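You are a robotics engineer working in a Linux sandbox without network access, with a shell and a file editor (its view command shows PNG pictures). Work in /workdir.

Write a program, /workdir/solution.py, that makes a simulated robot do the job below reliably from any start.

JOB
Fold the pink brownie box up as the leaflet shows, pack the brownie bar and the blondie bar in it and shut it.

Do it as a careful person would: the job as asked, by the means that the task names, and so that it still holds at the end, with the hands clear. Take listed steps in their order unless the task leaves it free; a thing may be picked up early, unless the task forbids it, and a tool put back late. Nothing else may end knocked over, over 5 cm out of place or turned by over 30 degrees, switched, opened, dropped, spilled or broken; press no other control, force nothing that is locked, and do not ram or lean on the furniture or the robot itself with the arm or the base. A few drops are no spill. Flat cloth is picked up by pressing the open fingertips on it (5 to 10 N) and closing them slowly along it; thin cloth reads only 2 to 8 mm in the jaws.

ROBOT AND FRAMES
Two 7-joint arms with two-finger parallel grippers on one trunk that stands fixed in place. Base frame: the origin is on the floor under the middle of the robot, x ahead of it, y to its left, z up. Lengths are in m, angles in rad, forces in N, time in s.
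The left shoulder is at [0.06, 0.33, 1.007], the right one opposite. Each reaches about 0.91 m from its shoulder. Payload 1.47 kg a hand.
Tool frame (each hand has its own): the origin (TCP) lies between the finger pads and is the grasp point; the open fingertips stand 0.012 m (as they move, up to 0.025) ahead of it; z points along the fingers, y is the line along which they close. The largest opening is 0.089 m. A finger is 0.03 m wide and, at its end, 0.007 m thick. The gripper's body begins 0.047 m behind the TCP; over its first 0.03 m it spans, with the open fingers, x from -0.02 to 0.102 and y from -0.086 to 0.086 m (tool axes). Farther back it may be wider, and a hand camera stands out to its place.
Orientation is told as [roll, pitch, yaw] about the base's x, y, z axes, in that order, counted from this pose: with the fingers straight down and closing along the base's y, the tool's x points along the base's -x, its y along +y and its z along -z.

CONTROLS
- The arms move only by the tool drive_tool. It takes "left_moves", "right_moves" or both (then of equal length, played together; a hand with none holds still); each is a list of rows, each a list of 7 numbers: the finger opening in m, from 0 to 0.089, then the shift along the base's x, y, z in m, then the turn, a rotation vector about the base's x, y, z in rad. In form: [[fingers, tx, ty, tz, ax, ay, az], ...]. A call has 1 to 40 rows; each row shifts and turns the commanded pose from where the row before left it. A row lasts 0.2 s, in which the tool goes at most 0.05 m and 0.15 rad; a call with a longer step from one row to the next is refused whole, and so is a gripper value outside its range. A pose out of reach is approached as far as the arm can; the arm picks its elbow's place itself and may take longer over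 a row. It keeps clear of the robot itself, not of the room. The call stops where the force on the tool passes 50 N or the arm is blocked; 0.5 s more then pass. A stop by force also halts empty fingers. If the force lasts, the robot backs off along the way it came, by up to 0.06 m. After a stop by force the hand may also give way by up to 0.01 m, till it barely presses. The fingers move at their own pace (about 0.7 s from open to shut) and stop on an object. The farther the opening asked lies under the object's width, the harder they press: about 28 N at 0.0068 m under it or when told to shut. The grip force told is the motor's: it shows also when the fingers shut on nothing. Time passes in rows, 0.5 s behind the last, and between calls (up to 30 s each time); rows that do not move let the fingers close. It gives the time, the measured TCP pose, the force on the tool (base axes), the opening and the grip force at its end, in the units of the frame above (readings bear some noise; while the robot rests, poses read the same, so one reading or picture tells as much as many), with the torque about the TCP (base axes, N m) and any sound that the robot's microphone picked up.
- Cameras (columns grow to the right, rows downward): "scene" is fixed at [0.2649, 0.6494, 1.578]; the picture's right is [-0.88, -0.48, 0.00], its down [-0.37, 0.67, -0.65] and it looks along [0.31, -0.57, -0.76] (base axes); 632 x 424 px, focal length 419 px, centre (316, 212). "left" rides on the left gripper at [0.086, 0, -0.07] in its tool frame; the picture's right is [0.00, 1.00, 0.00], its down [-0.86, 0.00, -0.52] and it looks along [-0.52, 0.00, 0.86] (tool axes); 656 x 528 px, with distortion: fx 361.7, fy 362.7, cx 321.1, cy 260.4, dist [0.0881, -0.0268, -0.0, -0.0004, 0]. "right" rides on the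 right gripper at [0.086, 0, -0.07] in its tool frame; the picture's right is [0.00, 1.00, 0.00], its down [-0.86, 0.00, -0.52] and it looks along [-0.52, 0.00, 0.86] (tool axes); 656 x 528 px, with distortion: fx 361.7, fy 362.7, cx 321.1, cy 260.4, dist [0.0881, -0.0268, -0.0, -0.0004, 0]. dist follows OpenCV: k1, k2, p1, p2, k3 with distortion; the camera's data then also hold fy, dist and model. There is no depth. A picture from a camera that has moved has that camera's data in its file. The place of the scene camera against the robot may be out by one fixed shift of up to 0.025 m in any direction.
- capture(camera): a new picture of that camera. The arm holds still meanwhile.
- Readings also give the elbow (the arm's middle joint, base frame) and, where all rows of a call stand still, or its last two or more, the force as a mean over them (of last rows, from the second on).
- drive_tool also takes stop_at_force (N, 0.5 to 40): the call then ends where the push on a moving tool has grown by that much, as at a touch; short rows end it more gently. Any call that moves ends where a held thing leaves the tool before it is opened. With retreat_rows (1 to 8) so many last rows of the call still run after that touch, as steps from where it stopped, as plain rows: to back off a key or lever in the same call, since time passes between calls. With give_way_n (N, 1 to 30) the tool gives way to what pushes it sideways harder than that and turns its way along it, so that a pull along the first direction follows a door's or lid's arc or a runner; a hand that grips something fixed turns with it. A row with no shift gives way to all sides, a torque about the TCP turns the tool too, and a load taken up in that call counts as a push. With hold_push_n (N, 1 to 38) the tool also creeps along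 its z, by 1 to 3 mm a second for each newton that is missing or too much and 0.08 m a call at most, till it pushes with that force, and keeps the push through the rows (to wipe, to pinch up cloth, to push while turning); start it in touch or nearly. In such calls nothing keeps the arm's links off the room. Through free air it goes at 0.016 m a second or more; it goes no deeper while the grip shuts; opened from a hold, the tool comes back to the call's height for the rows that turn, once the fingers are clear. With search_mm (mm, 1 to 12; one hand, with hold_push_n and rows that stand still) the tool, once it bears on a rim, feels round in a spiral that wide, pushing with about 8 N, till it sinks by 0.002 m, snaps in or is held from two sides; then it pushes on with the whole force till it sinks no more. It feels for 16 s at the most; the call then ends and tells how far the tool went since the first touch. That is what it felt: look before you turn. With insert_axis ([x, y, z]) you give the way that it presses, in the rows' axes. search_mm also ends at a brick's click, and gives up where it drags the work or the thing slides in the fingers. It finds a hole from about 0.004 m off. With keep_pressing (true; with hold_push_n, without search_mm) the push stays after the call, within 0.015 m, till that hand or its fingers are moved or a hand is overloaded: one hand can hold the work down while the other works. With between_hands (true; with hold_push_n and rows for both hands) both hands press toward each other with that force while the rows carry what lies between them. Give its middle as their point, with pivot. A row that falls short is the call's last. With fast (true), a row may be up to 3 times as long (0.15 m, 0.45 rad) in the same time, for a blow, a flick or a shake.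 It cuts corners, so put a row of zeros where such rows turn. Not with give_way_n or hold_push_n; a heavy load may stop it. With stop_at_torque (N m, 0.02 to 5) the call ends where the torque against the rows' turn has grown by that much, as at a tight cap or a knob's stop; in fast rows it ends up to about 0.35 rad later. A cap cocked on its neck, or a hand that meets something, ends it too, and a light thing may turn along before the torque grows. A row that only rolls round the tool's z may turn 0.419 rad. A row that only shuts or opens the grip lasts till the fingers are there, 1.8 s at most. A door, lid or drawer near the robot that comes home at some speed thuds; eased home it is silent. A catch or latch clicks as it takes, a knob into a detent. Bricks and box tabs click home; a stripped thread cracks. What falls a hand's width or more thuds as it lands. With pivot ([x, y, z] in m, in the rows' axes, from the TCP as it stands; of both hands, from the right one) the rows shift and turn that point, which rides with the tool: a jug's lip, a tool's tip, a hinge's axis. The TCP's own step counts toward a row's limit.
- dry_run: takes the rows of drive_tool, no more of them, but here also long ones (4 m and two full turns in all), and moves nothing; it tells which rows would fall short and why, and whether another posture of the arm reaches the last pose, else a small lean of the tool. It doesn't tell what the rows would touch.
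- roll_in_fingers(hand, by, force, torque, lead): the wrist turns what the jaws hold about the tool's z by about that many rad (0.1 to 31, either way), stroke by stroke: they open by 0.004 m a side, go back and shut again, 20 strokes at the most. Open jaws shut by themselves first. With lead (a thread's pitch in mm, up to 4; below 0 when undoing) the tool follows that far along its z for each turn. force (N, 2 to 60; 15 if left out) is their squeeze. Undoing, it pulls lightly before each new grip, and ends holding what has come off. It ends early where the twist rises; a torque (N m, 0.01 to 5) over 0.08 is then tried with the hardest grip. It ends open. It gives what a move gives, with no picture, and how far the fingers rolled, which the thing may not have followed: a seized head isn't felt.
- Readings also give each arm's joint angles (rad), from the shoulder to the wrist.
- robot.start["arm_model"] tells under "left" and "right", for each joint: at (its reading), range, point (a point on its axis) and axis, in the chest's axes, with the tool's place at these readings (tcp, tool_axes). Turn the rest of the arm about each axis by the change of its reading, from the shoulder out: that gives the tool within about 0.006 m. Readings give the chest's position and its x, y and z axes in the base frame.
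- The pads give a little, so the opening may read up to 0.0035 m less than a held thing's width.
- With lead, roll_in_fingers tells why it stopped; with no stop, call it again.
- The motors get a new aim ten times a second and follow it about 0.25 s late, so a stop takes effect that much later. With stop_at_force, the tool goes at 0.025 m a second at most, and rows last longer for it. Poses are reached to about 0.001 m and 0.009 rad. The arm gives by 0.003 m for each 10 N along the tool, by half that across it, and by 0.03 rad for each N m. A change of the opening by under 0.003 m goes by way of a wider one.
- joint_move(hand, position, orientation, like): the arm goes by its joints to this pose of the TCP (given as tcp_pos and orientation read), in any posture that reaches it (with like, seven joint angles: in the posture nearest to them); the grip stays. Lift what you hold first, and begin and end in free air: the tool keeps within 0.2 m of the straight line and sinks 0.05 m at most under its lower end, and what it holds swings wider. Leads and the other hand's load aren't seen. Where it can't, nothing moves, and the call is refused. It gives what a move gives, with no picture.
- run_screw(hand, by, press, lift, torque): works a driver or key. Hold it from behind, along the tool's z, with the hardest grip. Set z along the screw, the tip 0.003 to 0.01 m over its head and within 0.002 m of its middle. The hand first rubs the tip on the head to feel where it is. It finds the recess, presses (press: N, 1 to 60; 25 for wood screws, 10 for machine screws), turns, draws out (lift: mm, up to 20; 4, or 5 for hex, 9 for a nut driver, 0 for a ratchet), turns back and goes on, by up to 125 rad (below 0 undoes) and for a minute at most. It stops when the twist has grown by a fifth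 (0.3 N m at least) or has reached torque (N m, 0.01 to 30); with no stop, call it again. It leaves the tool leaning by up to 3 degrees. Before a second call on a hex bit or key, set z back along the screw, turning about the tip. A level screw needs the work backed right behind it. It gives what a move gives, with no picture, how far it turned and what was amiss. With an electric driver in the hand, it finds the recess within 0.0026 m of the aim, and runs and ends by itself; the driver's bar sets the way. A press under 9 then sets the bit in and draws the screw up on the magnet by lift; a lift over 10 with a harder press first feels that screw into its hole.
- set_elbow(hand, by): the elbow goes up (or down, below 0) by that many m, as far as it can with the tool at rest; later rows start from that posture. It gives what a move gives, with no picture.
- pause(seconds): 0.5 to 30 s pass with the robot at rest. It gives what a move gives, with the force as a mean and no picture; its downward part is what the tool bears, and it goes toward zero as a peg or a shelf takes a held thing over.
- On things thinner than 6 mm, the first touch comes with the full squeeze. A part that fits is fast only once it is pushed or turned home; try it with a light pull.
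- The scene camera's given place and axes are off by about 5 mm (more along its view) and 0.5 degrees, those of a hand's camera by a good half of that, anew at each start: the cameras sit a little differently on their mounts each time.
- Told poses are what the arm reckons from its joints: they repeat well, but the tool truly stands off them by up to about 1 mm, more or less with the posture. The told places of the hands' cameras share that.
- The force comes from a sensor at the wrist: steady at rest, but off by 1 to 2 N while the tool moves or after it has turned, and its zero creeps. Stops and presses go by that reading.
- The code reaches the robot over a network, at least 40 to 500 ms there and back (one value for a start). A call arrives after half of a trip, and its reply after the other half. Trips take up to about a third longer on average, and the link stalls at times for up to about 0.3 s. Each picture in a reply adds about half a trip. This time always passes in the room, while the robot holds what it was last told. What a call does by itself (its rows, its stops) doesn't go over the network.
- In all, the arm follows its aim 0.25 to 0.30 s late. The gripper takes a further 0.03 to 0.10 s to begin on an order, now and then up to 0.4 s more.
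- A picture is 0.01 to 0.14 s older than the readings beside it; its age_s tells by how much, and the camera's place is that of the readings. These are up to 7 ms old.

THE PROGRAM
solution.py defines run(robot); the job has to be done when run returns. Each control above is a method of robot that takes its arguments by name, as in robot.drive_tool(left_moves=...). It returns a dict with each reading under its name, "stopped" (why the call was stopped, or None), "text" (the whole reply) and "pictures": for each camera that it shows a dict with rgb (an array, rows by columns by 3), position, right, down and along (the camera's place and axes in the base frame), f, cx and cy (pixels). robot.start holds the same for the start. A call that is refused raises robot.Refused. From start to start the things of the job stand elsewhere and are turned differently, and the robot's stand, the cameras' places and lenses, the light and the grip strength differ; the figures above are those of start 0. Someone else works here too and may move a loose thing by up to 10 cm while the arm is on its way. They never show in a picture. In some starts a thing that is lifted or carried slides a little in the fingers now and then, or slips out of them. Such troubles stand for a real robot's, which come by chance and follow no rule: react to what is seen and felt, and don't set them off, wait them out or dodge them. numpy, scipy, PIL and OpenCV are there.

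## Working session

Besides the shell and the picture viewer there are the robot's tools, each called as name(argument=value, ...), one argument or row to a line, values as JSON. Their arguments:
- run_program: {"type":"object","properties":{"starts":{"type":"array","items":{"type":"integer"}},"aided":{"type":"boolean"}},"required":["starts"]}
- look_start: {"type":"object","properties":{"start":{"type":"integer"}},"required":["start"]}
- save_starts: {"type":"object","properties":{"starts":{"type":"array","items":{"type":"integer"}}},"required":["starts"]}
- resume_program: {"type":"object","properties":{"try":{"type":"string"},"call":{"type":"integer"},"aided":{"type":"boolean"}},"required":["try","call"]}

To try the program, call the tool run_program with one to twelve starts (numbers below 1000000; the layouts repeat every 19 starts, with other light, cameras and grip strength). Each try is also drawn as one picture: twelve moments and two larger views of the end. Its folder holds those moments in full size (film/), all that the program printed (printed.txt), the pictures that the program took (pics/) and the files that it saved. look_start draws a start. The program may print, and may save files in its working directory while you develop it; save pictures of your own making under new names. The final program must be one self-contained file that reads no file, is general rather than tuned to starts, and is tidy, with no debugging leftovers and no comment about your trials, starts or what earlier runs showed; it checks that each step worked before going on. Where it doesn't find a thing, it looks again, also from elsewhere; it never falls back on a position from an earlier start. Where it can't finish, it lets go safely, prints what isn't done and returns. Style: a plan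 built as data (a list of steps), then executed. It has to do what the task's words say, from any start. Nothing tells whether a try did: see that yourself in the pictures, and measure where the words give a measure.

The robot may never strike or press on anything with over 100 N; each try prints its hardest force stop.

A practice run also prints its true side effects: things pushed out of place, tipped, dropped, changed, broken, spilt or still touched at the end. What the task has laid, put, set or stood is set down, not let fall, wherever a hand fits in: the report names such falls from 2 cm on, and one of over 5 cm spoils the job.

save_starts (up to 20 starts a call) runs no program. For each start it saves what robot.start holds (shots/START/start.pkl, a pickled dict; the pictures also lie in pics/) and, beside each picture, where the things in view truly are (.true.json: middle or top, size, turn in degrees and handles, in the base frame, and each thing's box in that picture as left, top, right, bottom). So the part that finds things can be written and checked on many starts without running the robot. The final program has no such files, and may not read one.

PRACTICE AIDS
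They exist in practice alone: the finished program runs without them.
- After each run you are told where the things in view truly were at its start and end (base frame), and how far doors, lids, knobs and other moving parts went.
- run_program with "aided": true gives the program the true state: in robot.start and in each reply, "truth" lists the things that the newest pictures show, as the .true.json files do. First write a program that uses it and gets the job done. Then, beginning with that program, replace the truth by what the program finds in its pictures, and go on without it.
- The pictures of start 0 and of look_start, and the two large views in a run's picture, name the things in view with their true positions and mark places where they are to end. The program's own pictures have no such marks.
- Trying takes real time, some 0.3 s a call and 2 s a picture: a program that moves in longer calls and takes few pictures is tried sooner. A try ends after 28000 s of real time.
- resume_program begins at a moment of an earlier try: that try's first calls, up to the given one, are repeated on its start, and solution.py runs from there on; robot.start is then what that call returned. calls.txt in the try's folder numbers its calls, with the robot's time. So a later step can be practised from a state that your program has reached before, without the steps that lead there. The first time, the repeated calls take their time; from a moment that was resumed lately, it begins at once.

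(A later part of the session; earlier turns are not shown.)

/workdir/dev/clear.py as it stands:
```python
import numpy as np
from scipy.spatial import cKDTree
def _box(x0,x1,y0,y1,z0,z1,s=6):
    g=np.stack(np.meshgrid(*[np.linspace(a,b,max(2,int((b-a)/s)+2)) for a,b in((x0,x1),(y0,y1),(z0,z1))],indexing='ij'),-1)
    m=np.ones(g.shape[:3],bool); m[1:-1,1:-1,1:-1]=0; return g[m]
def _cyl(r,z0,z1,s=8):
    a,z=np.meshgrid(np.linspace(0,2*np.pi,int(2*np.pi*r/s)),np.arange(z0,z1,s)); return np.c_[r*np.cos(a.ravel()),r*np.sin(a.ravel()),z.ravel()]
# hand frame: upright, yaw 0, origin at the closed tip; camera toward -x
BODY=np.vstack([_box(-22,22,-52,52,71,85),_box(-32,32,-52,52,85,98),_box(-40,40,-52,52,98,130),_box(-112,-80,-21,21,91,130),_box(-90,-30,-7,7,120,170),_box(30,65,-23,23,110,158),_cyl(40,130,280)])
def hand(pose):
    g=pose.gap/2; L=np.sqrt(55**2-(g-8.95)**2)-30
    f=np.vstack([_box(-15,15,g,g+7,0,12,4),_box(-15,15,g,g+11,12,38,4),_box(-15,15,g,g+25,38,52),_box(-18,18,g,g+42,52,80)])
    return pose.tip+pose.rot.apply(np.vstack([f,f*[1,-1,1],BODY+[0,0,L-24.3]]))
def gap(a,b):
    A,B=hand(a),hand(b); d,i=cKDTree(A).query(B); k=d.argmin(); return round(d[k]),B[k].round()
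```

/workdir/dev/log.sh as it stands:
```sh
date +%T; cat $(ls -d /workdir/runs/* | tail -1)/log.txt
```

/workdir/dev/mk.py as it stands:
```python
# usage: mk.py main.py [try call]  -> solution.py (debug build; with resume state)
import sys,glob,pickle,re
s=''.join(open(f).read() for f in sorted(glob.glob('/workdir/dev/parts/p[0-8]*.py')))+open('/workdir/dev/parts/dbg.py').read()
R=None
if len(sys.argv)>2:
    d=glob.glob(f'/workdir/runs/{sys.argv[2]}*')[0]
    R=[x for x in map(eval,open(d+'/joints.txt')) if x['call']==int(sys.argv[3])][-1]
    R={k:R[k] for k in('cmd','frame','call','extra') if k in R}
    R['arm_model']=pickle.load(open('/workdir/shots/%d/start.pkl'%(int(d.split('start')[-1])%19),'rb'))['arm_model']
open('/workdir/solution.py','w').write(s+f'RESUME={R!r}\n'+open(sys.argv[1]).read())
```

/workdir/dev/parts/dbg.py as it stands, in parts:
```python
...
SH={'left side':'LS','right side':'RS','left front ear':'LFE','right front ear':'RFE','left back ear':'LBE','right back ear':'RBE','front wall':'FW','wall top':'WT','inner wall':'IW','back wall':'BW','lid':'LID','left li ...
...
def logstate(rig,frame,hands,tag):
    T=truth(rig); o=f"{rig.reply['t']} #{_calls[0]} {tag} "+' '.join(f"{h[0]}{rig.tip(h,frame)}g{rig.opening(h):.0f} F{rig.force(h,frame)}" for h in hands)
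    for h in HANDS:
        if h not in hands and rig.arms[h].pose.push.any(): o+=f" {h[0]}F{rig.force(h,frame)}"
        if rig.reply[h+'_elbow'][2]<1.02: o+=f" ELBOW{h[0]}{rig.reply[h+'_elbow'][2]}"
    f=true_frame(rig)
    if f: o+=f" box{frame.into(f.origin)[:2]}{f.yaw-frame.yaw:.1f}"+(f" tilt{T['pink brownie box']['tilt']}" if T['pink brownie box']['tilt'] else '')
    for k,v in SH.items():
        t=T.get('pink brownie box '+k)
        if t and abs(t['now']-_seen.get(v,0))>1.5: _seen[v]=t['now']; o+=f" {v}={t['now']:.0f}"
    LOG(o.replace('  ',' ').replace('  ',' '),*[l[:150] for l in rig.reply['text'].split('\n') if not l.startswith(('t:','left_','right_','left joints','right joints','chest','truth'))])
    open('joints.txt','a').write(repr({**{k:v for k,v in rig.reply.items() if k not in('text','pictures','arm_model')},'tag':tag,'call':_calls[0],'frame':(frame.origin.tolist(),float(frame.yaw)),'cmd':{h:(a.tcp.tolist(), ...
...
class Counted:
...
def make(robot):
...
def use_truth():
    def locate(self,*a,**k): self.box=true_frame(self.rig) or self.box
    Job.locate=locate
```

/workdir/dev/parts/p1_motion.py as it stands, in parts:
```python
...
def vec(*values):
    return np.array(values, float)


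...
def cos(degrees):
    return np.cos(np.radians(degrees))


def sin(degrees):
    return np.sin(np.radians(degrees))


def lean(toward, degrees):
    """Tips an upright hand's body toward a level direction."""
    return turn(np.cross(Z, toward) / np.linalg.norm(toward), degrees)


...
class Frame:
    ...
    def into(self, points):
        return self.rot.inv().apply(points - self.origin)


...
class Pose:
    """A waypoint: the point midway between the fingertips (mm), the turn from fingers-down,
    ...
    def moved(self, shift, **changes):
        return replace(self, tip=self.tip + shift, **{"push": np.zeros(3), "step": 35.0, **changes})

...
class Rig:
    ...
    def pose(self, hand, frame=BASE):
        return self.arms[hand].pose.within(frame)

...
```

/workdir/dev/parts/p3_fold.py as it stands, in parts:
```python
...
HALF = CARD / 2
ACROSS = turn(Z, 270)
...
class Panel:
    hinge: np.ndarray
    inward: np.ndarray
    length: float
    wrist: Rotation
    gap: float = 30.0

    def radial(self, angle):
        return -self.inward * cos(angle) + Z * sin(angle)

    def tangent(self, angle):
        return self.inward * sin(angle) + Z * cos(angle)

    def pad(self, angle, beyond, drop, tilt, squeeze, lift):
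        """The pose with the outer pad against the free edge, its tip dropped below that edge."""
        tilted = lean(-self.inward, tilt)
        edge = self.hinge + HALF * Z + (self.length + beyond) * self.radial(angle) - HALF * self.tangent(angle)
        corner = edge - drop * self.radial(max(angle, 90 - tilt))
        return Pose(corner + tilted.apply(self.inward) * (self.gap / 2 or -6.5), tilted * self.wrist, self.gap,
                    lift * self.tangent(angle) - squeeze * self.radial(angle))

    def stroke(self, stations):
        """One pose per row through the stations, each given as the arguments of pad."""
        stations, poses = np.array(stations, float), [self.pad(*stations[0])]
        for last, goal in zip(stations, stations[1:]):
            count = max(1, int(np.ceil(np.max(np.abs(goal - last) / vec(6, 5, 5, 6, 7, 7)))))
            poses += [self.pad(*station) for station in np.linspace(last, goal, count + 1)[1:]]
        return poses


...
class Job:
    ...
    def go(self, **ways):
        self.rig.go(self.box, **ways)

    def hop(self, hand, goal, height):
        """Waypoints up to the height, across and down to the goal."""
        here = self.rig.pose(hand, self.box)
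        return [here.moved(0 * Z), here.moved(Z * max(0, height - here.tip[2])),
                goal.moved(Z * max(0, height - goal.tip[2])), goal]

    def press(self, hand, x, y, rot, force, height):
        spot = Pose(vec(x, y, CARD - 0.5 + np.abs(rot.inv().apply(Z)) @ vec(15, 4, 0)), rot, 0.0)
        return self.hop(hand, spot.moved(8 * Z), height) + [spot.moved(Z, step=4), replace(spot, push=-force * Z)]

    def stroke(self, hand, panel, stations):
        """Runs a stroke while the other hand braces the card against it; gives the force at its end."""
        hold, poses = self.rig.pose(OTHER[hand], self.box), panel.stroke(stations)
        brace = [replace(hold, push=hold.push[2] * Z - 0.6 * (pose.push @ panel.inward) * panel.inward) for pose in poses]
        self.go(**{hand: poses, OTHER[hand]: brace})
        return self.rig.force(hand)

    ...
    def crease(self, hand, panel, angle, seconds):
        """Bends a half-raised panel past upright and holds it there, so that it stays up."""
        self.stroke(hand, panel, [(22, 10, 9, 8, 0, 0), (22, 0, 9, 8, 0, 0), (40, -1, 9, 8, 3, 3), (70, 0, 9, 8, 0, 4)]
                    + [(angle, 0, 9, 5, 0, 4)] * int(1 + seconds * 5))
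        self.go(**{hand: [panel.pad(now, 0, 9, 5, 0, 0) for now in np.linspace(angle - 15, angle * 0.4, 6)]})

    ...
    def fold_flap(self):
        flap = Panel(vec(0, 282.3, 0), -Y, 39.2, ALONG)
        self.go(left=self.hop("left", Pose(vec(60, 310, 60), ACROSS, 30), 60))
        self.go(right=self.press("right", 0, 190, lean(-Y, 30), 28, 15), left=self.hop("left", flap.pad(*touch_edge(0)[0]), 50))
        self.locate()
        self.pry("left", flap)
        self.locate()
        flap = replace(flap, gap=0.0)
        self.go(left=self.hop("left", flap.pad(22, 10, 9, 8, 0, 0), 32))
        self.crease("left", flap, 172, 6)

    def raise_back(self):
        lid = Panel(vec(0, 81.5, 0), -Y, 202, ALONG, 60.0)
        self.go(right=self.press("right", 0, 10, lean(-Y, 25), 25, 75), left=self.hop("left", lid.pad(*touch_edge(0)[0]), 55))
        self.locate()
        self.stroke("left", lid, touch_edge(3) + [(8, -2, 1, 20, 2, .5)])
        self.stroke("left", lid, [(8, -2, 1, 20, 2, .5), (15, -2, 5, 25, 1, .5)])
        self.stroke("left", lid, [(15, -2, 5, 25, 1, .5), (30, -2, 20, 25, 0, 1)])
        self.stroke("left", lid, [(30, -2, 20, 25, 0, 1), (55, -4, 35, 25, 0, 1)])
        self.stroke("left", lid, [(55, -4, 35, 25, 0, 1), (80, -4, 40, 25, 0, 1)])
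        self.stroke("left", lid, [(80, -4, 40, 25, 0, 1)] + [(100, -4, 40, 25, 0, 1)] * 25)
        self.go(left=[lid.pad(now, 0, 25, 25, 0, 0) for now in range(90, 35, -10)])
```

```bash
sh /workdir/dev/log.sh
```

```text
00:13:32
9.7 #2 run l[-100.8 60.2 200. ]g30 F[-4.6 -2.8 -0.2] box[-0. 0.1]0.0
13.6 #3 fold_side l[-115.8 22.  8.6]g30 F[-5. -2.5 -0.1] r[ 35.2 -21.7 2.9]g0 F[-2.6 -4.3 22.9] box[0.5 0.5]-0.3
18.2 #4 stroke l[-87.8 22.6 40.6]g32 F[-18.6 -1.2 10.7] r[ 35.1 -22.3 3.1]g0 F[ 7.1 1.5 23.9] box[0. 0.]0.0 LS=53
20.7 #5 stroke l[-116.6 21.4 23.9]g30 F[-4.9 -2.4 -0.3] r[ 35.1 -22.2 3. ]g0 F[ 0.3 1. 23.8] box[0. 0.]0.0 LS=23
32.4 #7 stroke l[-35.6 21.6 29.8]g30 F[-6.6 -2.9 3.1] r[ 35. -22.2 3. ]g0 F[ 2.2 0. 24.7] box[0. 0.]0.0 LS=134
34.2 #8 crease l[-89.4 21.5 30.4]g30 F[-4.9 -2.7 -0.2] rF[ 2.1 -0.1 24.7] box[0. 0.]0.0 LS=78
37.4 #9 fold_side l[112.5 21.6 8.1]g30 F[-4.9 -3.3 -0.1] r[-35.3 -22.3 2.8]g0 F[ 0. -0.9 26.6] box[0. 0.]0.0
42.2 #10 stroke l[85.2 24.1 41.6]g32 F[ 7. -1.4 9.8] r[-36.4 -22.1 2.8]g0 F[-6.9 -0.6 25.1] box[-1.1 0.7]0.7 RS=55
44.6 #11 stroke l[114.2 22.2 23.1]g30 F[-4.7 -3. 0. ] r[-36.4 -22.2 2.8]g0 F[-1.8 -1.3 25.5] box[-1.1 0.7]0.7 RS=25
56.3 #13 stroke l[35.2 22.6 29.7]g30 F[-2.5 -1.8 2.7] r[-35.5 -22.3 2.9]g0 F[-3.4 -0.8 24.3] box[0. 0.]0.0 RS=134
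58.2 #14 crease l[86.9 22. 30. ]g30 F[-5.2 -3.1 -0.2] rF[-3.2 -0.8 24.2] box[0. 0.]0.0 RS=79
61.0 #15 run r[ -0.3 -35.2 3. ]g0 F[ 0.1 0.7 11.4] box[0. 0.]0.0
65.1 #16 fold_ear l[108.6 122.8 14.8]g0 F[-6.9 -3.2 -0.5] rF[-0.8 -1.8 14.1] box[0. 0.]0.0
71.5 #17 fold_ear l[51.6 51.1 15. ]g0 F[-7.3 -3.2 -0.2] rF[-0.3 -1.1 13.4] box[0. 0.]0.0 RS=74 RBE=159
73.4 #18 fold_ear l[ 51.3 102.4 68. ]g0 F[-6.3 -3. -0.1] rF[ 0. -1. 13.] box[0. 0.]0.0 RBE=90
75.8 #19 fold_ear l[-112.1 122.8 14.8]g0 F[-6.8 -3.2 -0.4] rF[-0.2 -1.2 13.4] box[0. 0.]0.0
82.3 #20 fold_ear l[-54.2 50.9 15. ]g0 F[-5.7 -2.9 -0.4] rF[-0.2 -1.2 13.3] box[0. 0.]0.0 LS=73 LBE=163
84.1 #21 fold_ear l[-54.2 102.6 67.2]g0 F[-6.6 -2.9 -0.6] rF[-0.1 -0.8 13. ] box[0. 0.]0.0 LBE=92
89.0 #22 run l[-1.6 34.3 6.1]g0 F[-9. -1.8 24.6] r[ -0.3 -100. 90.8]g0 F[-0.2 -0.1 0. ] box[0. 0.]0.0
91.4 #23 fold_ear r[ 109.6 -123.7 16.7]g0 F[-0.1 -0. -0.1] lF[-7.3 -3.4 23.8] box[0. 0.]0.0
97.8 #24 fold_ear r[ 52.3 -50.9 16.8]g0 F[-0.7 0. 0.6] lF[-7.1 -3.2 24.1] box[0. 0.]0.0 RFE=160
99.8 #25 fold_ear r[ 51.7 -101.5 68.8]g0 F[-0.3 -0. 0.1] lF[-7.4 -3.1 24.6] box[0. 0.]0.0 RFE=90
102.3 #26 fold_ear r[-111.8 -123.6 16.6]g0 F[-0.2 -0.2 0.2] lF[-7.5 -3.2 25. ] box[0. 0.]0.0
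108.7 #27 fold_ear r[-53.5 -51.3 16.3]g0 F[ 0.4 -0. 0.4] lF[-6.9 -3.3 23.9] box[0. 0.]0.0 LFE=161
111.4 #28 fold_ear r[ -52.4 -101.9 68.2]g0 F[ 0.2 -0.1 -0.1] lF[-7. -3.3 24.9] box[0. 0.]0.0 LFE=91
113.6 #29 raise_front r[ 0. -173.3 7.9]g30 F[0.2 0. 0.6] lF[-6.8 -3.2 24.2] box[0. 0.]0.0
117.5 #30 stroke l[-1.4 34.6 6.1]g0 F[-6.1 -2. 23. ] r[ -0.3 -171.7 6.2]g30 F[-0.1 -0.1 0.2] box[0. 0.]0.0
121.3 #31 stroke l[-1.4 34.8 6.1]g0 F[-7.2 -1.1 23.8] r[ 0.6 -139.7 61.4]g31 F[-0. -3. 0.5] box[-0. 0.4]-0.0 FW=29 WT=12 IW=11
125.6 #32 stroke l[-1.3 34.8 6.1]g0 F[-7.4 -1.3 23.8] r[ 0.1 -61.3 92.1]g30 F[ 0.2 -1. 1.2] box[-0. 0.4]-0.0 FW=88 WT=7 IW=6
127.0 #33 raise_front r[ 0.4 -148.3 51. ]g30 F[-0.1 -0.1 0. ] lF[-7.3 -0.9 24.3] box[-0. 0.4]-0.0 FW=44 WT=1 IW=1
129.7 #34 press_back_ears l[-1. 82.2 62.8]g88 F[-4.9 -3.2 -0.2] box[0. 0.]0.0
131.7 #35 press_back_ears l[-0.3 82. 36.6]g80 F[-4.9 -2.8 9.4] box[0. 0.]0.0 LS=92 RS=92
135.2 #36 roll_front r[ 0.7 -115.5 79.9]g55 F[-0.2 -0.8 -0.3] lF[-5. -1.6 9.3] box[0. 0.]0.0 tilt2 FW=87 WT=4 IW=3 BW=2
137.6 #37 roll_front r[ 0.8 -59.1 46.2]g58 F[ 0.1 -1.2 3.1] lF[-4.5 -3.6 9.1] box[-0.2 0.2]-0.2 FW=90 WT=64 IW=13 BW=0
138.7 #38 roll_front r[ 1.7 -59.7 39. ]g51 F[-1.7 -4.9 8.5] lF[-4.1 -2.4 8.8] box[-0.1 0.6]0.0 WT=69 IW=28
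139.8 #39 roll_front r[ 2. -62.6 30.2]g44 F[-0.9 -3.9 8.2] lF[-4.6 -2.3 9.1] box[-0.1 0.6]0.0 IW=54
142.2 #41 roll_front r[ 1.2 -68.5 20.2]g30 F[ 0.3 -0.7 4.2] lF[-6.3 -2.5 11.3] box[-0.1 1.2]0.0 RBE=92 FW=88 WT=88 IW=57
143.0 #42 roll_front r[ -0.5 -67.8 14.1]g37 F[-0.1 0.8 2.4] lF[-6.5 -3. 11.5] box[-0.1 1.2]0.0
144.0 #43 roll_front r[ 0. -70.6 8.6]g37 F[0.5 1.5 1.1] lF[-6.6 -2.8 11.6] box[-0.1 1.2]0.0 IW=63
145.4 #44 roll_front r[ 0.2 -71.9 8.3]g33 F[0.1 2.3 0.2] lF[-6.4 -1.9 11.4] box[-0.1 0.6]0.0 tilt1 IW=68
147.2 #45 roll_front r[ 1.1 -77.6 9.8]g13 F[-1.4 -6.6 3.9] lF[-5.4 -0.6 10.8] box[0.7 2.5]0.2 tilt1 LBE=96 RBE=94 FW=90 WT=69 IW=111
148.1 #46 roll_front r[ 1.1 -77.4 10.8]g12 F[ 1.9 -1.6 2.8] lF[-5.7 -0.6 11. ] box[0.7 2.5]0.2 tilt2 BW=2
148.9 #47 roll_front r[ 0.2 -77.6 10.7]g11 F[1.8 4.7 1. ] lF[-5.9 -2. 11.4] box[0.6 1.9]-0.2 tilt2
149.8 #48 roll_front r[ -1.2 -77.9 7. ]g10 F[ 1.7 4.7 -2.2] lF[-5.6 -3.6 11.2] box[-0.1 0.8]-0.7 tilt1
150.6 #49 roll_front r[ -1. -78.4 5.5]g10 F[-0.5 2.6 -0.4] lF[-5.4 -4. 11. ] box[-0.1 0.4]-0.5 RBE=93 BW=0
151.5 #50 roll_front r[ -0.9 -78.3 5.4]g10 F[-0.3 2.7 8.4] lF[-5.4 -3.8 11. ] box[-0.1 0.4]-0.5
152.9 #51 roll_front r[ -1.3 -79.3 4.8]g12 F[1.3 2.5 9.9] lF[-5.3 -3.7 11. ] box[-0.1 0.4]-0.5 WT=72 IW=108
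153.7 #52 roll_front r[ -1.2 -80.6 4.9]g14 F[-1.1 0.2 11.1] lF[-5.2 -3.4 10.5] box[-0.1 0.4]-0.5
156.2 #53 roll_front r[ -0.8 -78.5 8. ]g24 F[-0. 0.1 0. ] lF[-5.5 -3.5 11.2] box[-0.1 0.4]-0.5 IW=106
158.0 #54 click_front r[ -0.9 -76.6 59.7]g0 F[0. 0. 0.1] lF[-5.3 -3.1 10.9] box[-0.1 0.4]-0.5
160.4 #55 click_front r[ -0.5 -75.3 49.9]g0 F[ 1.1 1.8 28.2] lF[-4.8 -3.2 10.4] box[-0.1 0.4]-0.5 WT=89 IW=90 heard: click, click
161.8 #56 click_front r[ -1.1 -76.9 70. ]g0 F[0.2 0. 0.2] lF[-5.3 -3.1 11.1] box[-0.1 0.4]-0.5
163.8 #58 run l[-3.5 81.9 82.5]g77 F[-5. -2.5 -0.8] box[-1.9 0.6]-0.2 LBE=93 RBE=90
166.7 #59 run l[-104.1 234.9 4.5]g30 F[-4.9 -2.6 -0.1] box[0. 0.]0.0
170.7 #60 fold_lid_panel l[-104.5 234.6 4.1]g30 F[-4.8 -2.4 -0.5] r[ 35.4 190.1 3.1]g0 F[ 1.9 3.7 16.2] box[-0. -0.2]-0.0
175.9 #61 stroke l[-83.6 235.5 27.9]g33 F[-21.7 1. 7.7] r[ 35.7 190.2 2.8]g0 F[ 4.1 -2.9 26.4] box[-0.2 0.2]-0.5 LW=40
178.4 #62 stroke l[-106.4 234.9 17.1]g30 F[-4.7 -2.5 -0.2] r[ 35.7 190.3 2.7]g0 F[-1.2 -1.7 25.6] box[-0.2 0.2]-0.5 LW=16
188.5 #64 stroke l[-35.7 235.2 17.8]g30 F[-6.8 -1.9 3.5] r[ 34.4 190.5 2.8]g0 F[ 0.7 -2.9 26.2] box[0.3 0.5]0.3 LW=146
190.5 #65 crease l[-79.9 235. 21.2]g30 F[-5. -2.7 -0.2] rF[ 0.3 -1.8 25.9] box[0.3 0.5]0.3 LW=84
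191.9 #66 run r[ 34.5 190.5 33.5]g0 F[ 0.5 -0. 0. ] box[-1.5 -2.5]0.5
193.1 #67 run r[ 34.1 150.3 83.9]g0 F[ 0.4 -0.1 0.1] box[-1.5 -2.5]0.5
195.9 #68 run l[ 99.3 235.5 4.7]g30 F[-4.9 -3.3 0. ] box[-1.5 -2.5]0.5
199.2 #69 fold_lid_panel l[ 98.6 235. 4.4]g30 F[-5.3 -3. -0.5] r[ -8.9 185.8 2.9]g0 F[-1.4 -5.6 25.5] box[-1.4 -1.7]0.3
203.8 #70 stroke l[ 77.1 236.7 33.2]g33 F[ 9. -0.8 10.1] r[ -8.6 187.8 2.7]g0 F[-7.8 -3.3 26.9] box[0.8 0.3]0.9 RW=51
206.2 #71 stroke l[100.3 235.3 17.3]g30 F[-5.3 -3.4 -0.4] r[ -8.5 187.9 2.7]g0 F[-2.1 -3.2 27. ] box[0.8 0.3]0.9 RW=22
216.3 #73 stroke l[ 32. 234.5 16.3]g31 F[-1.4 -2.5 1.8] r[ -6.2 187.8 2.8]g0 F[-3.4 -2.9 26.1] box[-0. 0.2]0.0 RW=152
218.2 #74 crease l[ 74.1 234.6 21.6]g30 F[-4.9 -3.1 -0.3] rF[-3.6 -3. 26.4] box[-0. 0.2]0.0 RW=88
220.2 #75 fold_flap l[ 56.4 309.5 56.6]g30 F[-5.1 -2.9 -0.5] rF[-3.2 -2.6 25.9] box[-0. 0.2]0.0
224.1 #76 fold_flap l[ -2.8 313.3 3.7]g30 F[-6.3 -3.5 -0.6] r[ 0.7 190.2 2.8]g0 F[-1.9 -2.8 27.7] box[0.6 0.7]0.0
228.7 #77 stroke l[ -1.3 289.9 33.2]g33 F[-4.7 10. 10.7] r[ 0.2 189.6 2.7]g0 F[-1.6 -8.1 26.1] box[0. 0.]0.0 FL=52
231.2 #78 stroke l[ -2.5 315.7 17.5]g30 F[-6.1 -2.8 -0.4] r[ 0.2 189.6 2.9]g0 F[-0.9 -2.2 25.8] box[0. 0.]0.0 FL=22
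232.8 #79 fold_flap l[ -3. 333.6 4.6]g0 F[-6.5 -3.4 -0.6] rF[-1. -2.4 25.7] box[ 0.1 -0.1]0.0
245.8 #81 stroke l[ -3. 259.8 5.8]g0 F[-11. -0.1 11.4] r[ 0.4 189.6 2.7]g0 F[-0.3 -1.7 25.3] box[0. 0.]0.0 FL=172
247.6 #82 crease l[ -3. 303.1 23.5]g0 F[-6.6 -3.3 -0.3] rF[-0.9 -2.9 25.9] box[0. 0.]0.0 FL=102
252.8 #83 raise_back l[ -2.9 261. 5.4]g60 F[-6.4 -3.1 -0.4] r[ 0.6 10.9 2.4]g0 F[-4.2 -6.1 33.8] box[ 0.1 -0.6]-0.0
255.5 #84 stroke l[ -2.8 252.5 33.1]g61 F[-7.1 2.7 -0.2] r[ 0.3 11.3 2.5]g0 F[-0.3 -2.5 23.7] box[-0.8 -0.1]0.2 LID=4
256.8 #85 stroke l[ -2.6 249.4 56.9]g62 F[-6.5 3.9 0.5] r[ 0.3 11.3 2.5]g0 F[ 0.2 -1.8 23.1] box[-0.8 -0.1]0.2 LID=9
258.2 #86 stroke l[ -1.9 229.3 94.6]g63 F[-9.2 10.5 6.2] r[ 0.5 10.9 2.6]g0 F[ 0.3 -1.8 23.1] box[-0.7 -0.3]-0.1 LID=32 FL=106
260.0 #87 stroke l[ -2.9 154.4 138.7]g60 F[-6.6 -1.5 -0.7] r[ 0.5 10.8 2.5]g0 F[ 0.7 -1.3 22.6] box[-0.1 -0.3]-0.2 LID=59 FL=103
261.9 #88 stroke l[ -2.2 83.3 163.8]g60 F[-6.7 -1.5 -0.7] r[ 0.5 10.8 2.6]g0 F[ 0.5 -1.4 22.5] box[-0. -0.2]-0.1 BW=14 LID=83
268.4 #89 stroke l[ -0.4 37.3 172.5]g63 F[-9.3 10.8 12.9] r[1.9 8.7 2.6]g0 F[ 0.6 -5.8 24. ] box[ 0.7 -2.9]-0.5 LS=89 RS=89 BW=30
270.6 #90 raise_back l[ -2.8 199.5 115.2]g60 F[-6. -2.2 -0.2] rF[ 0.3 -5.8 24.2] box[ 0.8 -3. ]-0.6 LID=23 LW=77
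```

```bash
cd /workdir
python3 - <<'E'
s=open('/workdir/dev/parts/p3_fold.py').read()
s=s.replace('''    gap: float = 30.0
''','''    gap: float = 30.0
    lead: float = 15.0
''')
s=s.replace("(self.gap / 2 or -6.5)","self.lead").replace("replace(flap, gap=0.0)","replace(flap, gap=0.0, lead=-6.5)")
a=s.index("    def raise_back")
s=s[:a]+'''    def raise_back(self):
        lid = Panel(vec(0, 81.5, 0), -Y, 201, ACROSS, 0.0, -15.0)

        def on_wing(angle, gap):
            return Pose(lid.hinge + vec(-71.8, 0, HALF) + 115 * lid.radial(angle) + 14 * lid.tangent(angle), lean(Y, 20 - angle) * ACROSS, gap)
        self.go(right=self.press("right", 0, 10, lean(-Y, 25), 25, 75), left=self.hop("left", on_wing(0, 28), 60))
        self.locate()
        self.go(left=[on_wing(0, 28), on_wing(0, 0)])
        self.go(left=[on_wing(angle, 0) for angle in range(0, 49, 6)])
        self.go(left=[on_wing(angle, 0) for angle in (40, 32, 24)] + [on_wing(24, 28)])
        self.go(left=self.hop("left", lid.pad(22, 15, 25, 25, 0, 0), 135))
        self.stroke("left", lid, [(22, 15, 25, 25, 0, 0), (25, 0, 25, 25, 0, 0), (55, 0, 25, 25, 0, 0)])
        self.stroke("left", lid, [(55, 0, 25, 25, 0, 0), (80, 0, 25, 25, 0, 0)])
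        self.stroke("left", lid, [(80, 0, 25, 25, 0, 0)] + [(104, 0, 25, 25, 0, 0)] * 20)
        self.go(left=[lid.pad(now, 0, 25, 25, 0, 0) for now in range(90, 35, -10)])

    def shut_lid(self):
        back = Panel(vec(0, 81.5, 0), -Y, 201, ACROSS, 0.0, -15.0)
        lid = replace(back, hinge=vec(0, 81.5, 48), length=153)
        self.go(right=self.hop("right", Pose(vec(0, -80, 62), lean(-Y, 35), 0), 80) + [Pose(vec(0, -78, 53), lean(-Y, 35), 0, -20 * Z, 4)])
        self.locate()
        self.stroke("left", back, [(40, 0, 25, 25, 0, 0), (90, 0, 25, 25, 0, 0)])
        last = (90, 0, 25, 25, 0, 0)
        for angle, tilt in ((120, 25), (140, 20), (155, 15), (163, 12), (168, 10), (173, 10)):
            now = (angle, 0, 40, tilt, 0, 0)
            self.stroke("left", lid, [last, now])
            last = now


'''
open('/workdir/dev/parts/p3_fold.py','w').write(s)
s=open('/workdir/dev/parts/dbg.py').read()
s=s.replace('''    for k,v in SH.items():
''','''    if f and 'pink brownie box back wall' not in T and 'pink brownie box lid' in T:
        t=T['pink brownie box lid']; c=f.into(vec(*t['centre'])*1e3); a=np.radians(t['now'])
        T['pink brownie box back wall']={'now':np.degrees(np.arctan2(c[2]-1.4,c[1]-81.5)-np.arctan2(76.5*np.sin(a),48+76.5*np.cos(a)))}
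    for k,v in SH.items():
''')
open('/workdir/dev/parts/dbg.py','w').write(s)
E
cat > dev/main.py <<'E'
def run(robot):
    use_truth(); job=make(robot); job.locate(); rig=job.rig
    job.raise_back()
    job.shut_lid()
    job.go(right=[rig.pose('right',job.box).moved(vec(0,-20,30))])
    for f in (0,3,8,15,15,15): job.go(left=[Pose(vec(0,-25,53),lean(Y,8)*ACROSS,0,-f*Z,4)])
    job.go(left=[Pose(vec(0,-25,60),lean(Y,8)*ACROSS,0)])
    job.go(left=[Pose(vec(0,-25,160),lean(Y,8)*ACROSS,0)])
    job.go(left=[Pose(vec(0,-25,160),lean(Y,8)*ACROSS,0)]*30)
E
python3 dev/mk.py dev/main.py 035 82
cd dev; python3 - <<'E'
exec(open('parts/p1_motion.py').read()+open('parts/p3_fold.py').read())
from clear import gap
lid=Panel(vec(0,81.5,48),-Y,153,ACROSS,0.,-15.)
for a,t in ((120,25),(140,20),(155,15),(163,12),(173,10)): print(a,gap(lid.pad(a,0,40,t,0,0),Pose(vec(0,-78,53),lean(-Y,35),0)))
E
```

```text
120 (103, array([  0., -76., 141.]))
140 (69, array([  8., -73., 120.]))
155 (57, array([ -8., -73., 120.]))
163 (52, array([  0., -76.,  69.]))
173 (36, array([  0., -92., 163.]))
```

resume_program(
  try="035_start7",
  call=82,
  aided=true,
)

```text
start 7: the program ran to its end; ended at 305 s after 27 calls; force stops 0; side effects: none; picture: runs/036_start7/film.png
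truly, at the start (base frame, m): pink brownie box middle [0.491, 0.127, 0.785], turned -8.0 degrees; brownie bar middle [0.466, -0.186, 0.8], turned 94.0 degrees; pink brownie box inside top [0.492, 0.129, 0.787], turned -8.0 degrees; blondie bar middle [0.376, -0.192, 0.8], turned 94.0 degrees; serving slab middle [0.421, -0.189, 0.787], turned 94.0 degrees; pink brownie box left side middle [0.392, 0.14, 0.785], turned to -0.0 degrees (shut 90.0, open 0.0); pink brownie box left front ear middle [0.377, 0.034, 0.785], turned to -0.0 degrees (shut 90.0, open 0.0); pink brownie box left back ear middle [0.406, 0.245, 0.785], turned to 0.0 degrees (shut 90.0, open 0.0); pink brownie box inner wall middle [0.47, -0.032, 0.785], turned to 0.0 degrees (shut 90.0, open 0.0); pink brownie box front wall middle [0.477, 0.022, 0.785], turned to -0.0 degrees (shut 90.0, open 0.0); pink brownie box wall top middle [0.474, -0.005, 0.785], turned to -0.0 degrees (shut 90.0, open 0.0); pink brownie box back wall middle [0.506, 0.232, 0.785], turned to -0.0 degrees (shut 90.0, open 0.0); pink brownie box left lid wing middle [0.43, 0.346, 0.785], turned to 0.0 degrees (shut 90.0, open 0.0); pink brownie box right side middle [0.591, 0.113, 0.785], turned to -0.0 degrees (shut 90.0, open 0.0); pink brownie box right front ear middle [0.577, 0.007, 0.785], turned to -0.0 degrees (shut 90.0, open 0.0); pink brownie box lid middle [0.519, 0.331, 0.785], turned to 0.0 degrees (shut 90.0, open 0.0)
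truly, at the end (base frame, m): pink brownie box middle [0.489, 0.133, 0.785], turned -6.0 degrees; brownie bar middle [0.466, -0.186, 0.8], turned 94.0 degrees; pink brownie box inside top [0.489, 0.135, 0.787], turned -6.0 degrees; blondie bar middle [0.376, -0.192, 0.8], turned 94.0 degrees; pink brownie box wall top middle [0.48, 0.055, 0.833], turned to 88.7 degrees (shut 90.0, open 0.0); pink brownie box front wall middle [0.48, 0.051, 0.809], turned to 89.4 degrees (shut 90.0, open 0.0); pink brownie box inner wall middle [0.481, 0.059, 0.81], turned to 90.4 degrees (shut 90.0, open 0.0); pink brownie box right front ear middle [0.527, 0.05, 0.808], turned to 89.6 degrees (shut 90.0, open 0.0); pink brownie box left front ear middle [0.434, 0.06, 0.808], turned to 89.6 degrees (shut 90.0, open 0.0); pink brownie box right side middle [0.564, 0.125, 0.809], turned to 91.4 degrees (shut 90.0, open 0.0); pink brownie box left side middle [0.413, 0.141, 0.809], turned to 91.3 degrees (shut 90.0, open 0.0); pink brownie box left back ear middle [0.448, 0.215, 0.808], turned to 92.2 degrees (shut 90.0, open 0.0); pink brownie box right back ear middle [0.546, 0.206, 0.808], turned to 89.4 degrees (shut 90.0, open 0.0); pink brownie box back wall middle [0.5, 0.237, 0.79], turned to 11.7 degrees (shut 90.0, open 0.0); serving slab middle [0.421, -0.189, 0.787], turned 94.0 degrees; pink brownie box left lid wing middle [0.437, 0.344, 0.827], turned to 84.1 degrees (shut 90.0, open 0.0)
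truly, parts that move: pink brownie box left side turns from 90 (shut) to 0 (open) degrees: -0 at the start, -0 to 134.1 on the way, 91.3 at the end; pink brownie box left front ear turns from 90 (shut) to 0 (open) degrees: -0 at the start, -0 to 160.7 on the way, 89.6 at the end; pink brownie box left back ear turns from 90 (shut) to 0 (open) degrees: 0 at the start, -0.1 to 163.4 on the way, 92.2 at the end; pink brownie box inner wall turns from 90 (shut) to 0 (open) degrees: 0 at the start, 0 to 111.5 on the way, 90.4 at the end; pink brownie box front wall turns from 90 (shut) to 0 (open) degrees: -0 at the start, -0 to 90.5 on the way, 89.4 at the end; pink brownie box wall top turns from 90 (shut) to 0 (open) degrees: -0 at the start, -0 to 89.4 on the way, 88.7 at the end; pink brownie box back wall turns from 90 (shut) to 0 (open) degrees: -0 at the start, -0.1 to 45.6 on the way, 11.7 at the end; pink brownie box left lid wing turns from 90 (shut) to 0 (open) degrees: 0 at the start, 0 to 145.9 on the way, 84.1 at the end
```

```bash
sh /workdir/dev/log.sh
```

```text
00:24:45
252.9 #83 raise_back l[-74.1 196.3 11.1]g28 F[-5.3 -2.1 -0.3] r[ 0.6 10.6 2.6]g0 F[-4.1 -6.2 33.9] box[ 0. -0.1]-0.0 LS=91 RS=91 LFE=90 RFE=90 LBE=92 RBE=90 FW=89 WT=89 IW=90 LW=84 FL=102
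254.5 #84 raise_back l[-72.9 197.2 11. ]g3 F[-2.8 -2.8 -0.4] rF[-0.2 -1.2 23.2] box[-0.9 0.4]0.2 LW=90
256.9 #85 raise_back l[-74.4 152.6 92.4]g3 F[-3.5 3.4 2.9] rF[-0.3 0.2 22.4] box[-0.7 0.2]0.6 BW=46 LID=3
259.0 #86 raise_back l[-74.9 181.2 56.2]g28 F[-4.6 -2.9 -0.4] rF[-0.8 -1.3 23.4] box[-0.7 0.2]0.6 BW=11 LID=-1 LW=84
261.8 #87 raise_back l[ -2.1 286.1 47.5]g0 F[-5.1 -1.2 -0.1] rF[-1.3 -2.1 24. ] box[-0.7 0.2]0.6 FL=105
264.3 #88 stroke l[ -2.7 201.4 131. ]g0 F[-5.2 -2.1 -0.8] r[-0.2 10.7 2.5]g0 F[-0.4 -0.8 22.8] box[-0.7 0.2]0.6 FL=102
266.3 #89 stroke l[ -3. 127.3 162.9]g0 F[-5.2 -1.6 -0.4] r[-0.1 10.7 2.5]g0 F[-0.7 -1.1 23.1] box[-0.7 0.2]0.6 RW=88
271.7 #90 stroke l[ -2.5 54.6 161. ]g0 F[-5.3 -1.8 -0.4] r[-0.1 10.8 2.5]g0 F[-0.6 -1.1 23. ] box[-0.7 0.2]0.6
274.3 #91 raise_back l[ -2.7 240.3 95.3]g0 F[-5.3 -2.1 -0.2] rF[-0.5 -0.9 22.8] box[-0.7 0.2]0.6
277.6 #92 shut_lid r[ -1.9 -79.2 47.8]g0 F[-1.5 -1.7 19.4] box[-0.3 4.1]0.2
280.2 #93 stroke l[ -2.4 96.6 165.7]g0 F[-5.3 -1.7 -0.4] r[ -1.8 -83.2 47.8]g0 F[ 0. -1.3 11.1] box[-0. 0.2]0.2
282.1 #94 stroke l[ -2.9 39.8 136.8]g0 F[-5. -1.5 -0.5] r[ -1.8 -83.2 47.8]g0 F[ 0. -1.3 11.1] box[-0. 0.2]0.2
283.7 #95 stroke l[ -2.7 10.4 113.2]g0 F[-5.5 -2.2 -0.3] r[ -1.8 -83.2 47.8]g0 F[-0.1 -1.5 11.6] box[-0. 0.2]0.2
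285.2 #96 stroke l[-2.5 -5.6 89.6]g0 F[-5.2 -2.2 -0.1] r[ -1.8 -83.2 47.8]g0 F[ 0.1 -1.4 10.8] box[-0. 0.2]0.2
286.4 #97 stroke l[ -2.4 -11.4 74.8]g0 F[-5.1 -2.2 -0.6] r[ -1.8 -83.2 47.8]g0 F[-0.1 -1.9 11.9] box[-0. 0.2]0.2
287.6 #98 stroke l[ -2.7 -13.8 66.1]g0 F[-5.1 -2.5 -0.8] r[ -1.8 -83.2 47.8]g0 F[-0.1 -1.7 11.5] box[-0. 0.2]0.2
288.7 #99 stroke l[ -2.7 -15.7 56.8]g0 F[-5. -2.2 -0.2] r[ -1.8 -83.2 47.8]g0 F[-0. -1.6 11.4] box[-0. 0.2]0.2
289.7 #100 run r[ 0.3 -101.3 82.2]g0 F[0.5 0.2 0.4] box[-0. 0.2]0.2
292.0 #101 run l[ -3.1 -25.3 48.5]g0 F[-5. -2.4 -0.6] box[-0. 0.2]0.2
292.8 #102 run l[ -3.8 -24.4 46.1]g0 F[-4.9 -2.9 -0.5] box[-0. 0.2]0.2
293.7 #103 run l[ -5.2 -24.3 44.3]g0 F[-5. -2.3 -0.2] box[-0. 0.2]0.2
294.5 #104 run l[ -6.4 -24.3 40.1]g0 F[-4.9 -2.6 -0.6] box[-0. 0.2]0.2
295.4 #105 run l[ -6.5 -24.3 40.1]g0 F[-5.2 -2.3 -0.4] box[-0. 0.2]0.2
296.2 #106 run l[ -6.5 -24.3 40.1]g0 F[-5.1 -2.5 -0.5] box[-0. 0.2]0.2
297.2 #107 run l[ -3.4 -25. 54.9]g0 F[-5.3 -2.4 -0.6] box[-0. 0.2]0.2
298.5 #108 run l[ -4. -24.3 154.5]g0 F[-5.1 -2.2 -0.9] box[-0. 0.2]0.2
305.1 #109 run l[ -3.8 -24.7 154.5]g0 F[-4.9 -2.1 -0.4] box[-0. 0.2]0.2
```

```bash
cd /workdir; python3 - <<'E'
s=open('/workdir/dev/parts/p3_fold.py').read()
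a=s.index("        self.go(left=[on_wing(angle, 0) for angle in range(0, 49, 6)])")
s=s[:a]+'''        self.go(left=[on_wing(angle, 0) for angle in range(0, 55, 6)] + [on_wing(54, 0)] * 15)
        self.go(left=[on_wing(angle, 0) for angle in (46, 38, 30)] + [on_wing(30, 28)])
        self.go(left=self.hop("left", lid.pad(11, 15, 22, 25, 0, 0), 135))
        self.stroke("left", lid, [(11, 15, 22, 25, 0, 0), (11, 1, 22, 25, 0, 0), (55, 1, 25, 25, 0, 0)])
        self.stroke("left", lid, [(55, 1, 25, 25, 0, 0), (80, 0, 25, 25, 0, 0)])
        self.stroke("left", lid, [(80, 0, 25, 25, 0, 0)] + [(104, 0, 25, 25, 0, 0)] * 20)
        self.go(left=[lid.pad(now, 3, 25, 25, 0, 0) for now in range(90, 15, -10)])

    def shut_lid(self):
        back = Panel(vec(0, 81.5, 0), -Y, 201, ACROSS, 0.0, -15.0)
        lid = replace(back, hinge=vec(0, 81.5, 48), length=153)
        self.go(right=self.hop("right", Pose(vec(0, -73, 62), lean(-Y, 25), 0), 80) + [Pose(vec(0, -73, 52.5), lean(-Y, 25), 0, -20 * Z, 4)])
        self.locate()
        self.stroke("left", back, [(20, 1, 25, 25, 0, 0), (90, 0, 25, 25, 0, 0)])
        last = (90, 0, 25, 25, 0, 0)
        for angle, tilt in ((120, 25), (140, 20), (155, 15), (163, 12), (168, 10), (173, 10)):
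            now = (angle, 0, 25, tilt, 0, 0)
            self.stroke("left", lid, [last, now])
            if angle == 140:
                self.go(right=[self.rig.pose("right", self.box).moved(vec(0, 0, 10)), self.rig.pose("right", self.box).moved(vec(0, -50, 30))])
            last = now


'''
open('/workdir/dev/parts/p3_fold.py','w').write(s)
E
cat > dev/main.py <<'E'
def run(robot):
    use_truth(); job=make(robot); job.locate(); rig=job.rig
    job.raise_back()
    job.shut_lid()
    for f in (0,3,8,15,15,15): job.go(left=[Pose(vec(0,-32,53),lean(Y,8)*ACROSS,0,-f*Z,4)])
    job.go(left=[Pose(vec(0,-32,60),lean(Y,8)*ACROSS,0)])
    job.go(left=[Pose(vec(0,-25,160),lean(Y,8)*ACROSS,0)])
    job.go(left=[Pose(vec(0,-25,160),lean(Y,8)*ACROSS,0)]*30)
E
python3 dev/mk.py dev/main.py 035 82
```

```text
(no output)
```

resume_program(
  try="035_start7",
  call=82,
  aided=true,
)

```text
start 7: the program crashed; ended at 295 s after 18 calls; force stops 1, the hardest at 62 N; side effects: bake box lid is still touched; bake box flap is still touched; picture: runs/037_start7/film.png
truly, at the start (base frame, m): pink brownie box middle [0.491, 0.127, 0.785], turned -8.0 degrees; brownie bar middle [0.466, -0.186, 0.8], turned 94.0 degrees; pink brownie box inside top [0.492, 0.129, 0.787], turned -8.0 degrees; blondie bar middle [0.376, -0.192, 0.8], turned 94.0 degrees; serving slab middle [0.421, -0.189, 0.787], turned 94.0 degrees; pink brownie box left side middle [0.392, 0.14, 0.785], turned to -0.0 degrees (shut 90.0, open 0.0); pink brownie box left front ear middle [0.377, 0.034, 0.785], turned to -0.0 degrees (shut 90.0, open 0.0); pink brownie box left back ear middle [0.406, 0.245, 0.785], turned to 0.0 degrees (shut 90.0, open 0.0); pink brownie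 box inner wall middle [0.47, -0.032, 0.785], turned to 0.0 degrees (shut 90.0, open 0.0); pink brownie box front wall middle [0.477, 0.022, 0.785], turned to -0.0 degrees (shut 90.0, open 0.0); pink brownie box wall top middle [0.474, -0.005, 0.785], turned to -0.0 degrees (shut 90.0, open 0.0); pink brownie box back wall middle [0.506, 0.232, 0.785], turned to -0.0 degrees (shut 90.0, open 0.0); pink brownie box left lid wing middle [0.43, 0.346, 0.785], turned to 0.0 degrees (shut 90.0, open 0.0); pink brownie box right side middle [0.591, 0.113, 0.785], turned to -0.0 degrees (shut 90.0, open 0.0); pink brownie box right front ear middle [0.577, 0.007, 0.785], turned to -0.0 degrees (shut 90.0, open 0.0); pink brownie box lid middle [0.519, 0.331, 0.785], turned to 0.0 degrees (shut 90.0, open 0.0)
truly, at the end (base frame, m): pink brownie box middle [0.484, 0.045, 0.785], turned -9.0 degrees; pink brownie box inside top [0.485, 0.046, 0.787], turned -9.0 degrees; pink brownie box lid middle [0.489, 0.075, 0.891], turned to 40.1 degrees (shut 90.0, open 0.0); pink brownie box lid flap middle [0.48, 0.018, 0.931], turned to 115.9 degrees (shut 90.0, open 0.0); pink brownie box wall top middle [0.473, -0.033, 0.833], turned to 89.1 degrees (shut 90.0, open 0.0); pink brownie box inner wall middle [0.473, -0.029, 0.809], turned to 90.0 degrees (shut 90.0, open 0.0); pink brownie box front wall middle [0.472, -0.036, 0.809], turned to 89.4 degrees (shut 90.0, open 0.0); pink brownie box back wall middle [0.496, 0.125, 0.809], turned to 90.7 degrees (shut 90.0, open 0.0); pink brownie box left lid wing middle [0.412, 0.071, 0.882], turned to 79.9 degrees (shut 90.0, open 0.0); pink brownie box right lid wing middle [0.561, 0.049, 0.882], turned to 81.0 degrees (shut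 90.0, open 0.0); pink brownie box left front ear middle [0.426, -0.026, 0.809], turned to 89.6 degrees (shut 90.0, open 0.0); pink brownie box left back ear middle [0.446, 0.126, 0.809], turned to 96.6 degrees (shut 90.0, open 0.0); pink brownie box right back ear middle [0.545, 0.112, 0.809], turned to 95.9 degrees (shut 90.0, open 0.0); pink brownie box right side middle [0.56, 0.033, 0.809], turned to 90.0 degrees (shut 90.0, open 0.0); pink brownie box left side middle [0.409, 0.056, 0.809], turned to 90.5 degrees (shut 90.0, open 0.0); serving slab middle [0.421, -0.189, 0.787], turned 94.0 degrees
truly, parts that move: pink brownie box left side turns from 90 (shut) to 0 (open) degrees: -0 at the start, -0 to 91.4 on the way, 90.5 at the end; pink brownie box left front ear turns from 90 (shut) to 0 (open) degrees: -0 at the start, -0 to 89.6 on the way, 89.6 at the end; pink brownie box left back ear turns from 90 (shut) to 0 (open) degrees: 0 at the start, 0 to 98.1 on the way, 96.6 at the end; pink brownie box inner wall turns from 90 (shut) to 0 (open) degrees: 0 at the start, 0 to 90 on the way, 90 at the end; pink brownie box front wall turns from 90 (shut) to 0 (open) degrees: -0 at the start, -0 to 90.6 on the way, 89.4 at the end; pink brownie box wall top turns from 90 (shut) to 0 (open) degrees: -0 at the start, -0 to 89.3 on the way, 89.1 at the end; pink brownie box back wall turns from 90 (shut) to 0 (open) degrees: -0 at the start, -0.1 to 90.8 on the way, 90.7 at the end; pink brownie box left lid wing turns from 90 (shut) to 0 (open) degrees: 0 at the start, 0 to 90.1 on the way, 79.9 at the end
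Traceback (most recent call last):
  File "solution.py", line 490, in run
    job.shut_lid()
    ~~~~~~~~~~~~^^
  File "solution.py", line 422, in shut_lid
    self.stroke("left", lid, [last, now])
    ~~~~~~~~~~~^^^^^^^^^^^^^^^^^^^^^^^^^^
  File "solution.py", line 309, in stroke
    self.go(**{hand: poses, OTHER[hand]: brace})
    ~~~~~~~^^^^^^^^^^^^^^^^^^^^^^^^^^^^^^^^^^^^^
  File "solution.py", line 293, in go
    self.rig.go(self.box, **ways)
    ~~~~~~~~~~~^^^^^^^^^^^^^^^^^^
  File "solution.py", line 464, in _logged
    try: _go(self,frame,**ways)
         ~~~^^^^^^^^^^^^^^^^^^^
  File "solution.py", line 202, in go
    raise Trouble(stop)
<run_path>.Trouble: stopped in row 2 (left hand): the force on the tool passed its limit at 62 N (the readings are from after the stop); the commanded pose is now the measured one
```

```bash
sh /workdir/dev/log.sh
```

```text
00:27:44
252.9 #83 raise_back l[-74.2 197.2 10.5]g28 F[-5.1 -2.1 -0.6] r[ 0.3 10.2 2.6]g0 F[-4.3 -6.7 34.4] box[0. 0.]0.0 LS=91 RS=91 LBE=92 RBE=90 FW=89 WT=89 LW=84 RW=88 FL=102
254.5 #84 raise_back l[-72.7 197.6 10.9]g3 F[-3.1 -1.1 0.6] rF[-0.2 -1.2 23.1] box[-0.8 0.1]0.4 LW=90
260.1 #85 raise_back l[-74.8 142. 99.6]g3 F[-4.2 3. 5.7] rF[-0.9 -1.7 23.5] box[-0.8 0.1]0.7 BW=50 LID=5
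262.2 #86 raise_back l[-74.1 174.6 66. ]g28 F[-4.8 -2.8 -0.3] rF[-1.5 -2. 23.5] box[-0.8 -0.3]0.9 BW=16 LID=-1 LW=84
265.2 #87 raise_back l[ -2.7 298.8 10.2]g0 F[-5.2 -1.7 -0.7] rF[-1.6 -2.4 23.9] box[-0.8 -0.1]0.9
268.3 #88 stroke l[ -2.8 202.1 131.9]g0 F[-5. -1.1 -1. ] r[-0.6 10.1 2.5]g0 F[-0.9 -1. 22.7] box[-0.8 -0.1]0.9 BW=48 LID=8
270.1 #89 stroke l[ -2.7 127.3 162.8]g0 F[-5.2 -0.9 -0.6] r[-0.6 10.2 2.5]g0 F[-0.9 -1.4 23. ] box[-0.8 -0.1]0.9 BW=72 LID=10
275.6 #90 stroke l[ -2.6 54.7 161.1]g0 F[-4.6 -0.8 -0.2] r[-0.5 10.2 2.5]g0 F[-0.9 -1.4 23.1] box[-0.8 0.1]0.7 BW=90 LID=19
278.8 #91 raise_back l[ -2.8 277.2 36.1]g0 F[-5.2 -1.9 -0.6] rF[-1.2 -1.6 23.3] box[-0.6 0.1]0.5 BW=41 LID=6
282.1 #92 shut_lid r[ -0.8 -73.8 50.7]g0 F[-2.5 -2.3 21.4] box[-0.8 0.1]0.7
285.3 #93 stroke l[ -2.5 96.8 165.6]g0 F[-5.3 -1.4 -0.7] r[ -0.8 -73.8 50.7]g0 F[-0.4 -3. 18.3] box[0.2 0. ]-0.2 BW=82 LID=11
287.2 #94 stroke l[ -2.6 33.2 149.3]g0 F[-4.6 -1. 0. ] r[ -0.9 -73.7 50.7]g0 F[-0.3 -2.7 18.2] box[0.2 0. ]-0.2 BW=91 LID=30
288.8 #95 stroke l[ 2. 8.2 137.7]g0 F[-15. 16.8 28.9] r[ 0.8 -75.9 50.9]g0 F[ 1.6 -5.9 18. ] box[ 3.8 -1.8]-1.5 tilt1 LBE=94 RBE=94 LID=41
290.4 #96 shut_lid r[ -0.8 -122.7 81.4]g0 F[ 0.2 -0.1 0. ] box[ 4.8 -16. ]-3.5 LBE=97 RBE=97 LW=82 RW=85 FL=83
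291.9 #97 stroke l[ -1.3 -18.8 96.9]g0 F[-4.8 -0.6 3.3] r[ -0.4 -122.2 82.2]g0 F[0.1 0. 0. ] box[ 0.2 -70.7]-3.9 LBE=94 RBE=94 FL=90
293.1 #98 stroke l[ 2.3 -21.8 91.7]g0 F[-9. 8.1 23.3] r[ 0.6 -123.2 82.5]g0 F[ 0.5 -2.7 0.6] box[ 2.3 -77.8]-3.7 FL=104
294.2 #99 stroke l[ 5.4 -22.5 89.8]g0 F[-11. 13.1 35.4] r[ 1.1 -124.7 82.6]g0 F[ 1.3 -4.6 0. ] box[ 3.8 -80.4]-3.7 LBE=98 RBE=97 RW=82 FL=114
295.3 #100 stroke l[ 7.4 -22.9 88.4]g0 F[-6.7 -0.3 3.3] r[ 3.6 -126.1 83. ]g0 F[-0. -2.5 1.6] box[ 4.8 -84.4]-2.8 LW=80 FL=116 stops so far: 1, the hardest at 62 N stopped in row 2 (left hand): the force on the tool passed its limit at 62 N (the readings are from after the stop); the commanded pose is now the mea
```

```bash
cd /workdir
cat > dev/main.py <<'E'
def run(robot):
    use_truth(); job=make(robot); job.locate(); rig=job.rig
    near=Panel(vec(-71.8,235,0),X,37.7,ACROSS,0.,-6.5); far=Panel(vec(71.8,235,0),-X,37.7,ACROSS,0.,-6.5)
    for p in near,far:
        job.go(left=job.hop('left',p.pad(22,10,9,8,0,0),55)); job.crease('left',p,165,4)
    job.raise_back()
    job.shut_lid()
    for f in (0,3,8,15,15,15): job.go(left=[Pose(vec(0,-32,53),lean(Y,8)*ACROSS,0,-f*Z,4)])
    job.go(left=[Pose(vec(0,-32,60),lean(Y,8)*ACROSS,0)])
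    job.go(left=[Pose(vec(0,-25,160),lean(Y,8)*ACROSS,0)])
    job.go(left=[Pose(vec(0,-25,160),lean(Y,8)*ACROSS,0)]*30)
E
python3 dev/mk.py dev/main.py 035 82
```

```text
(no output)
```

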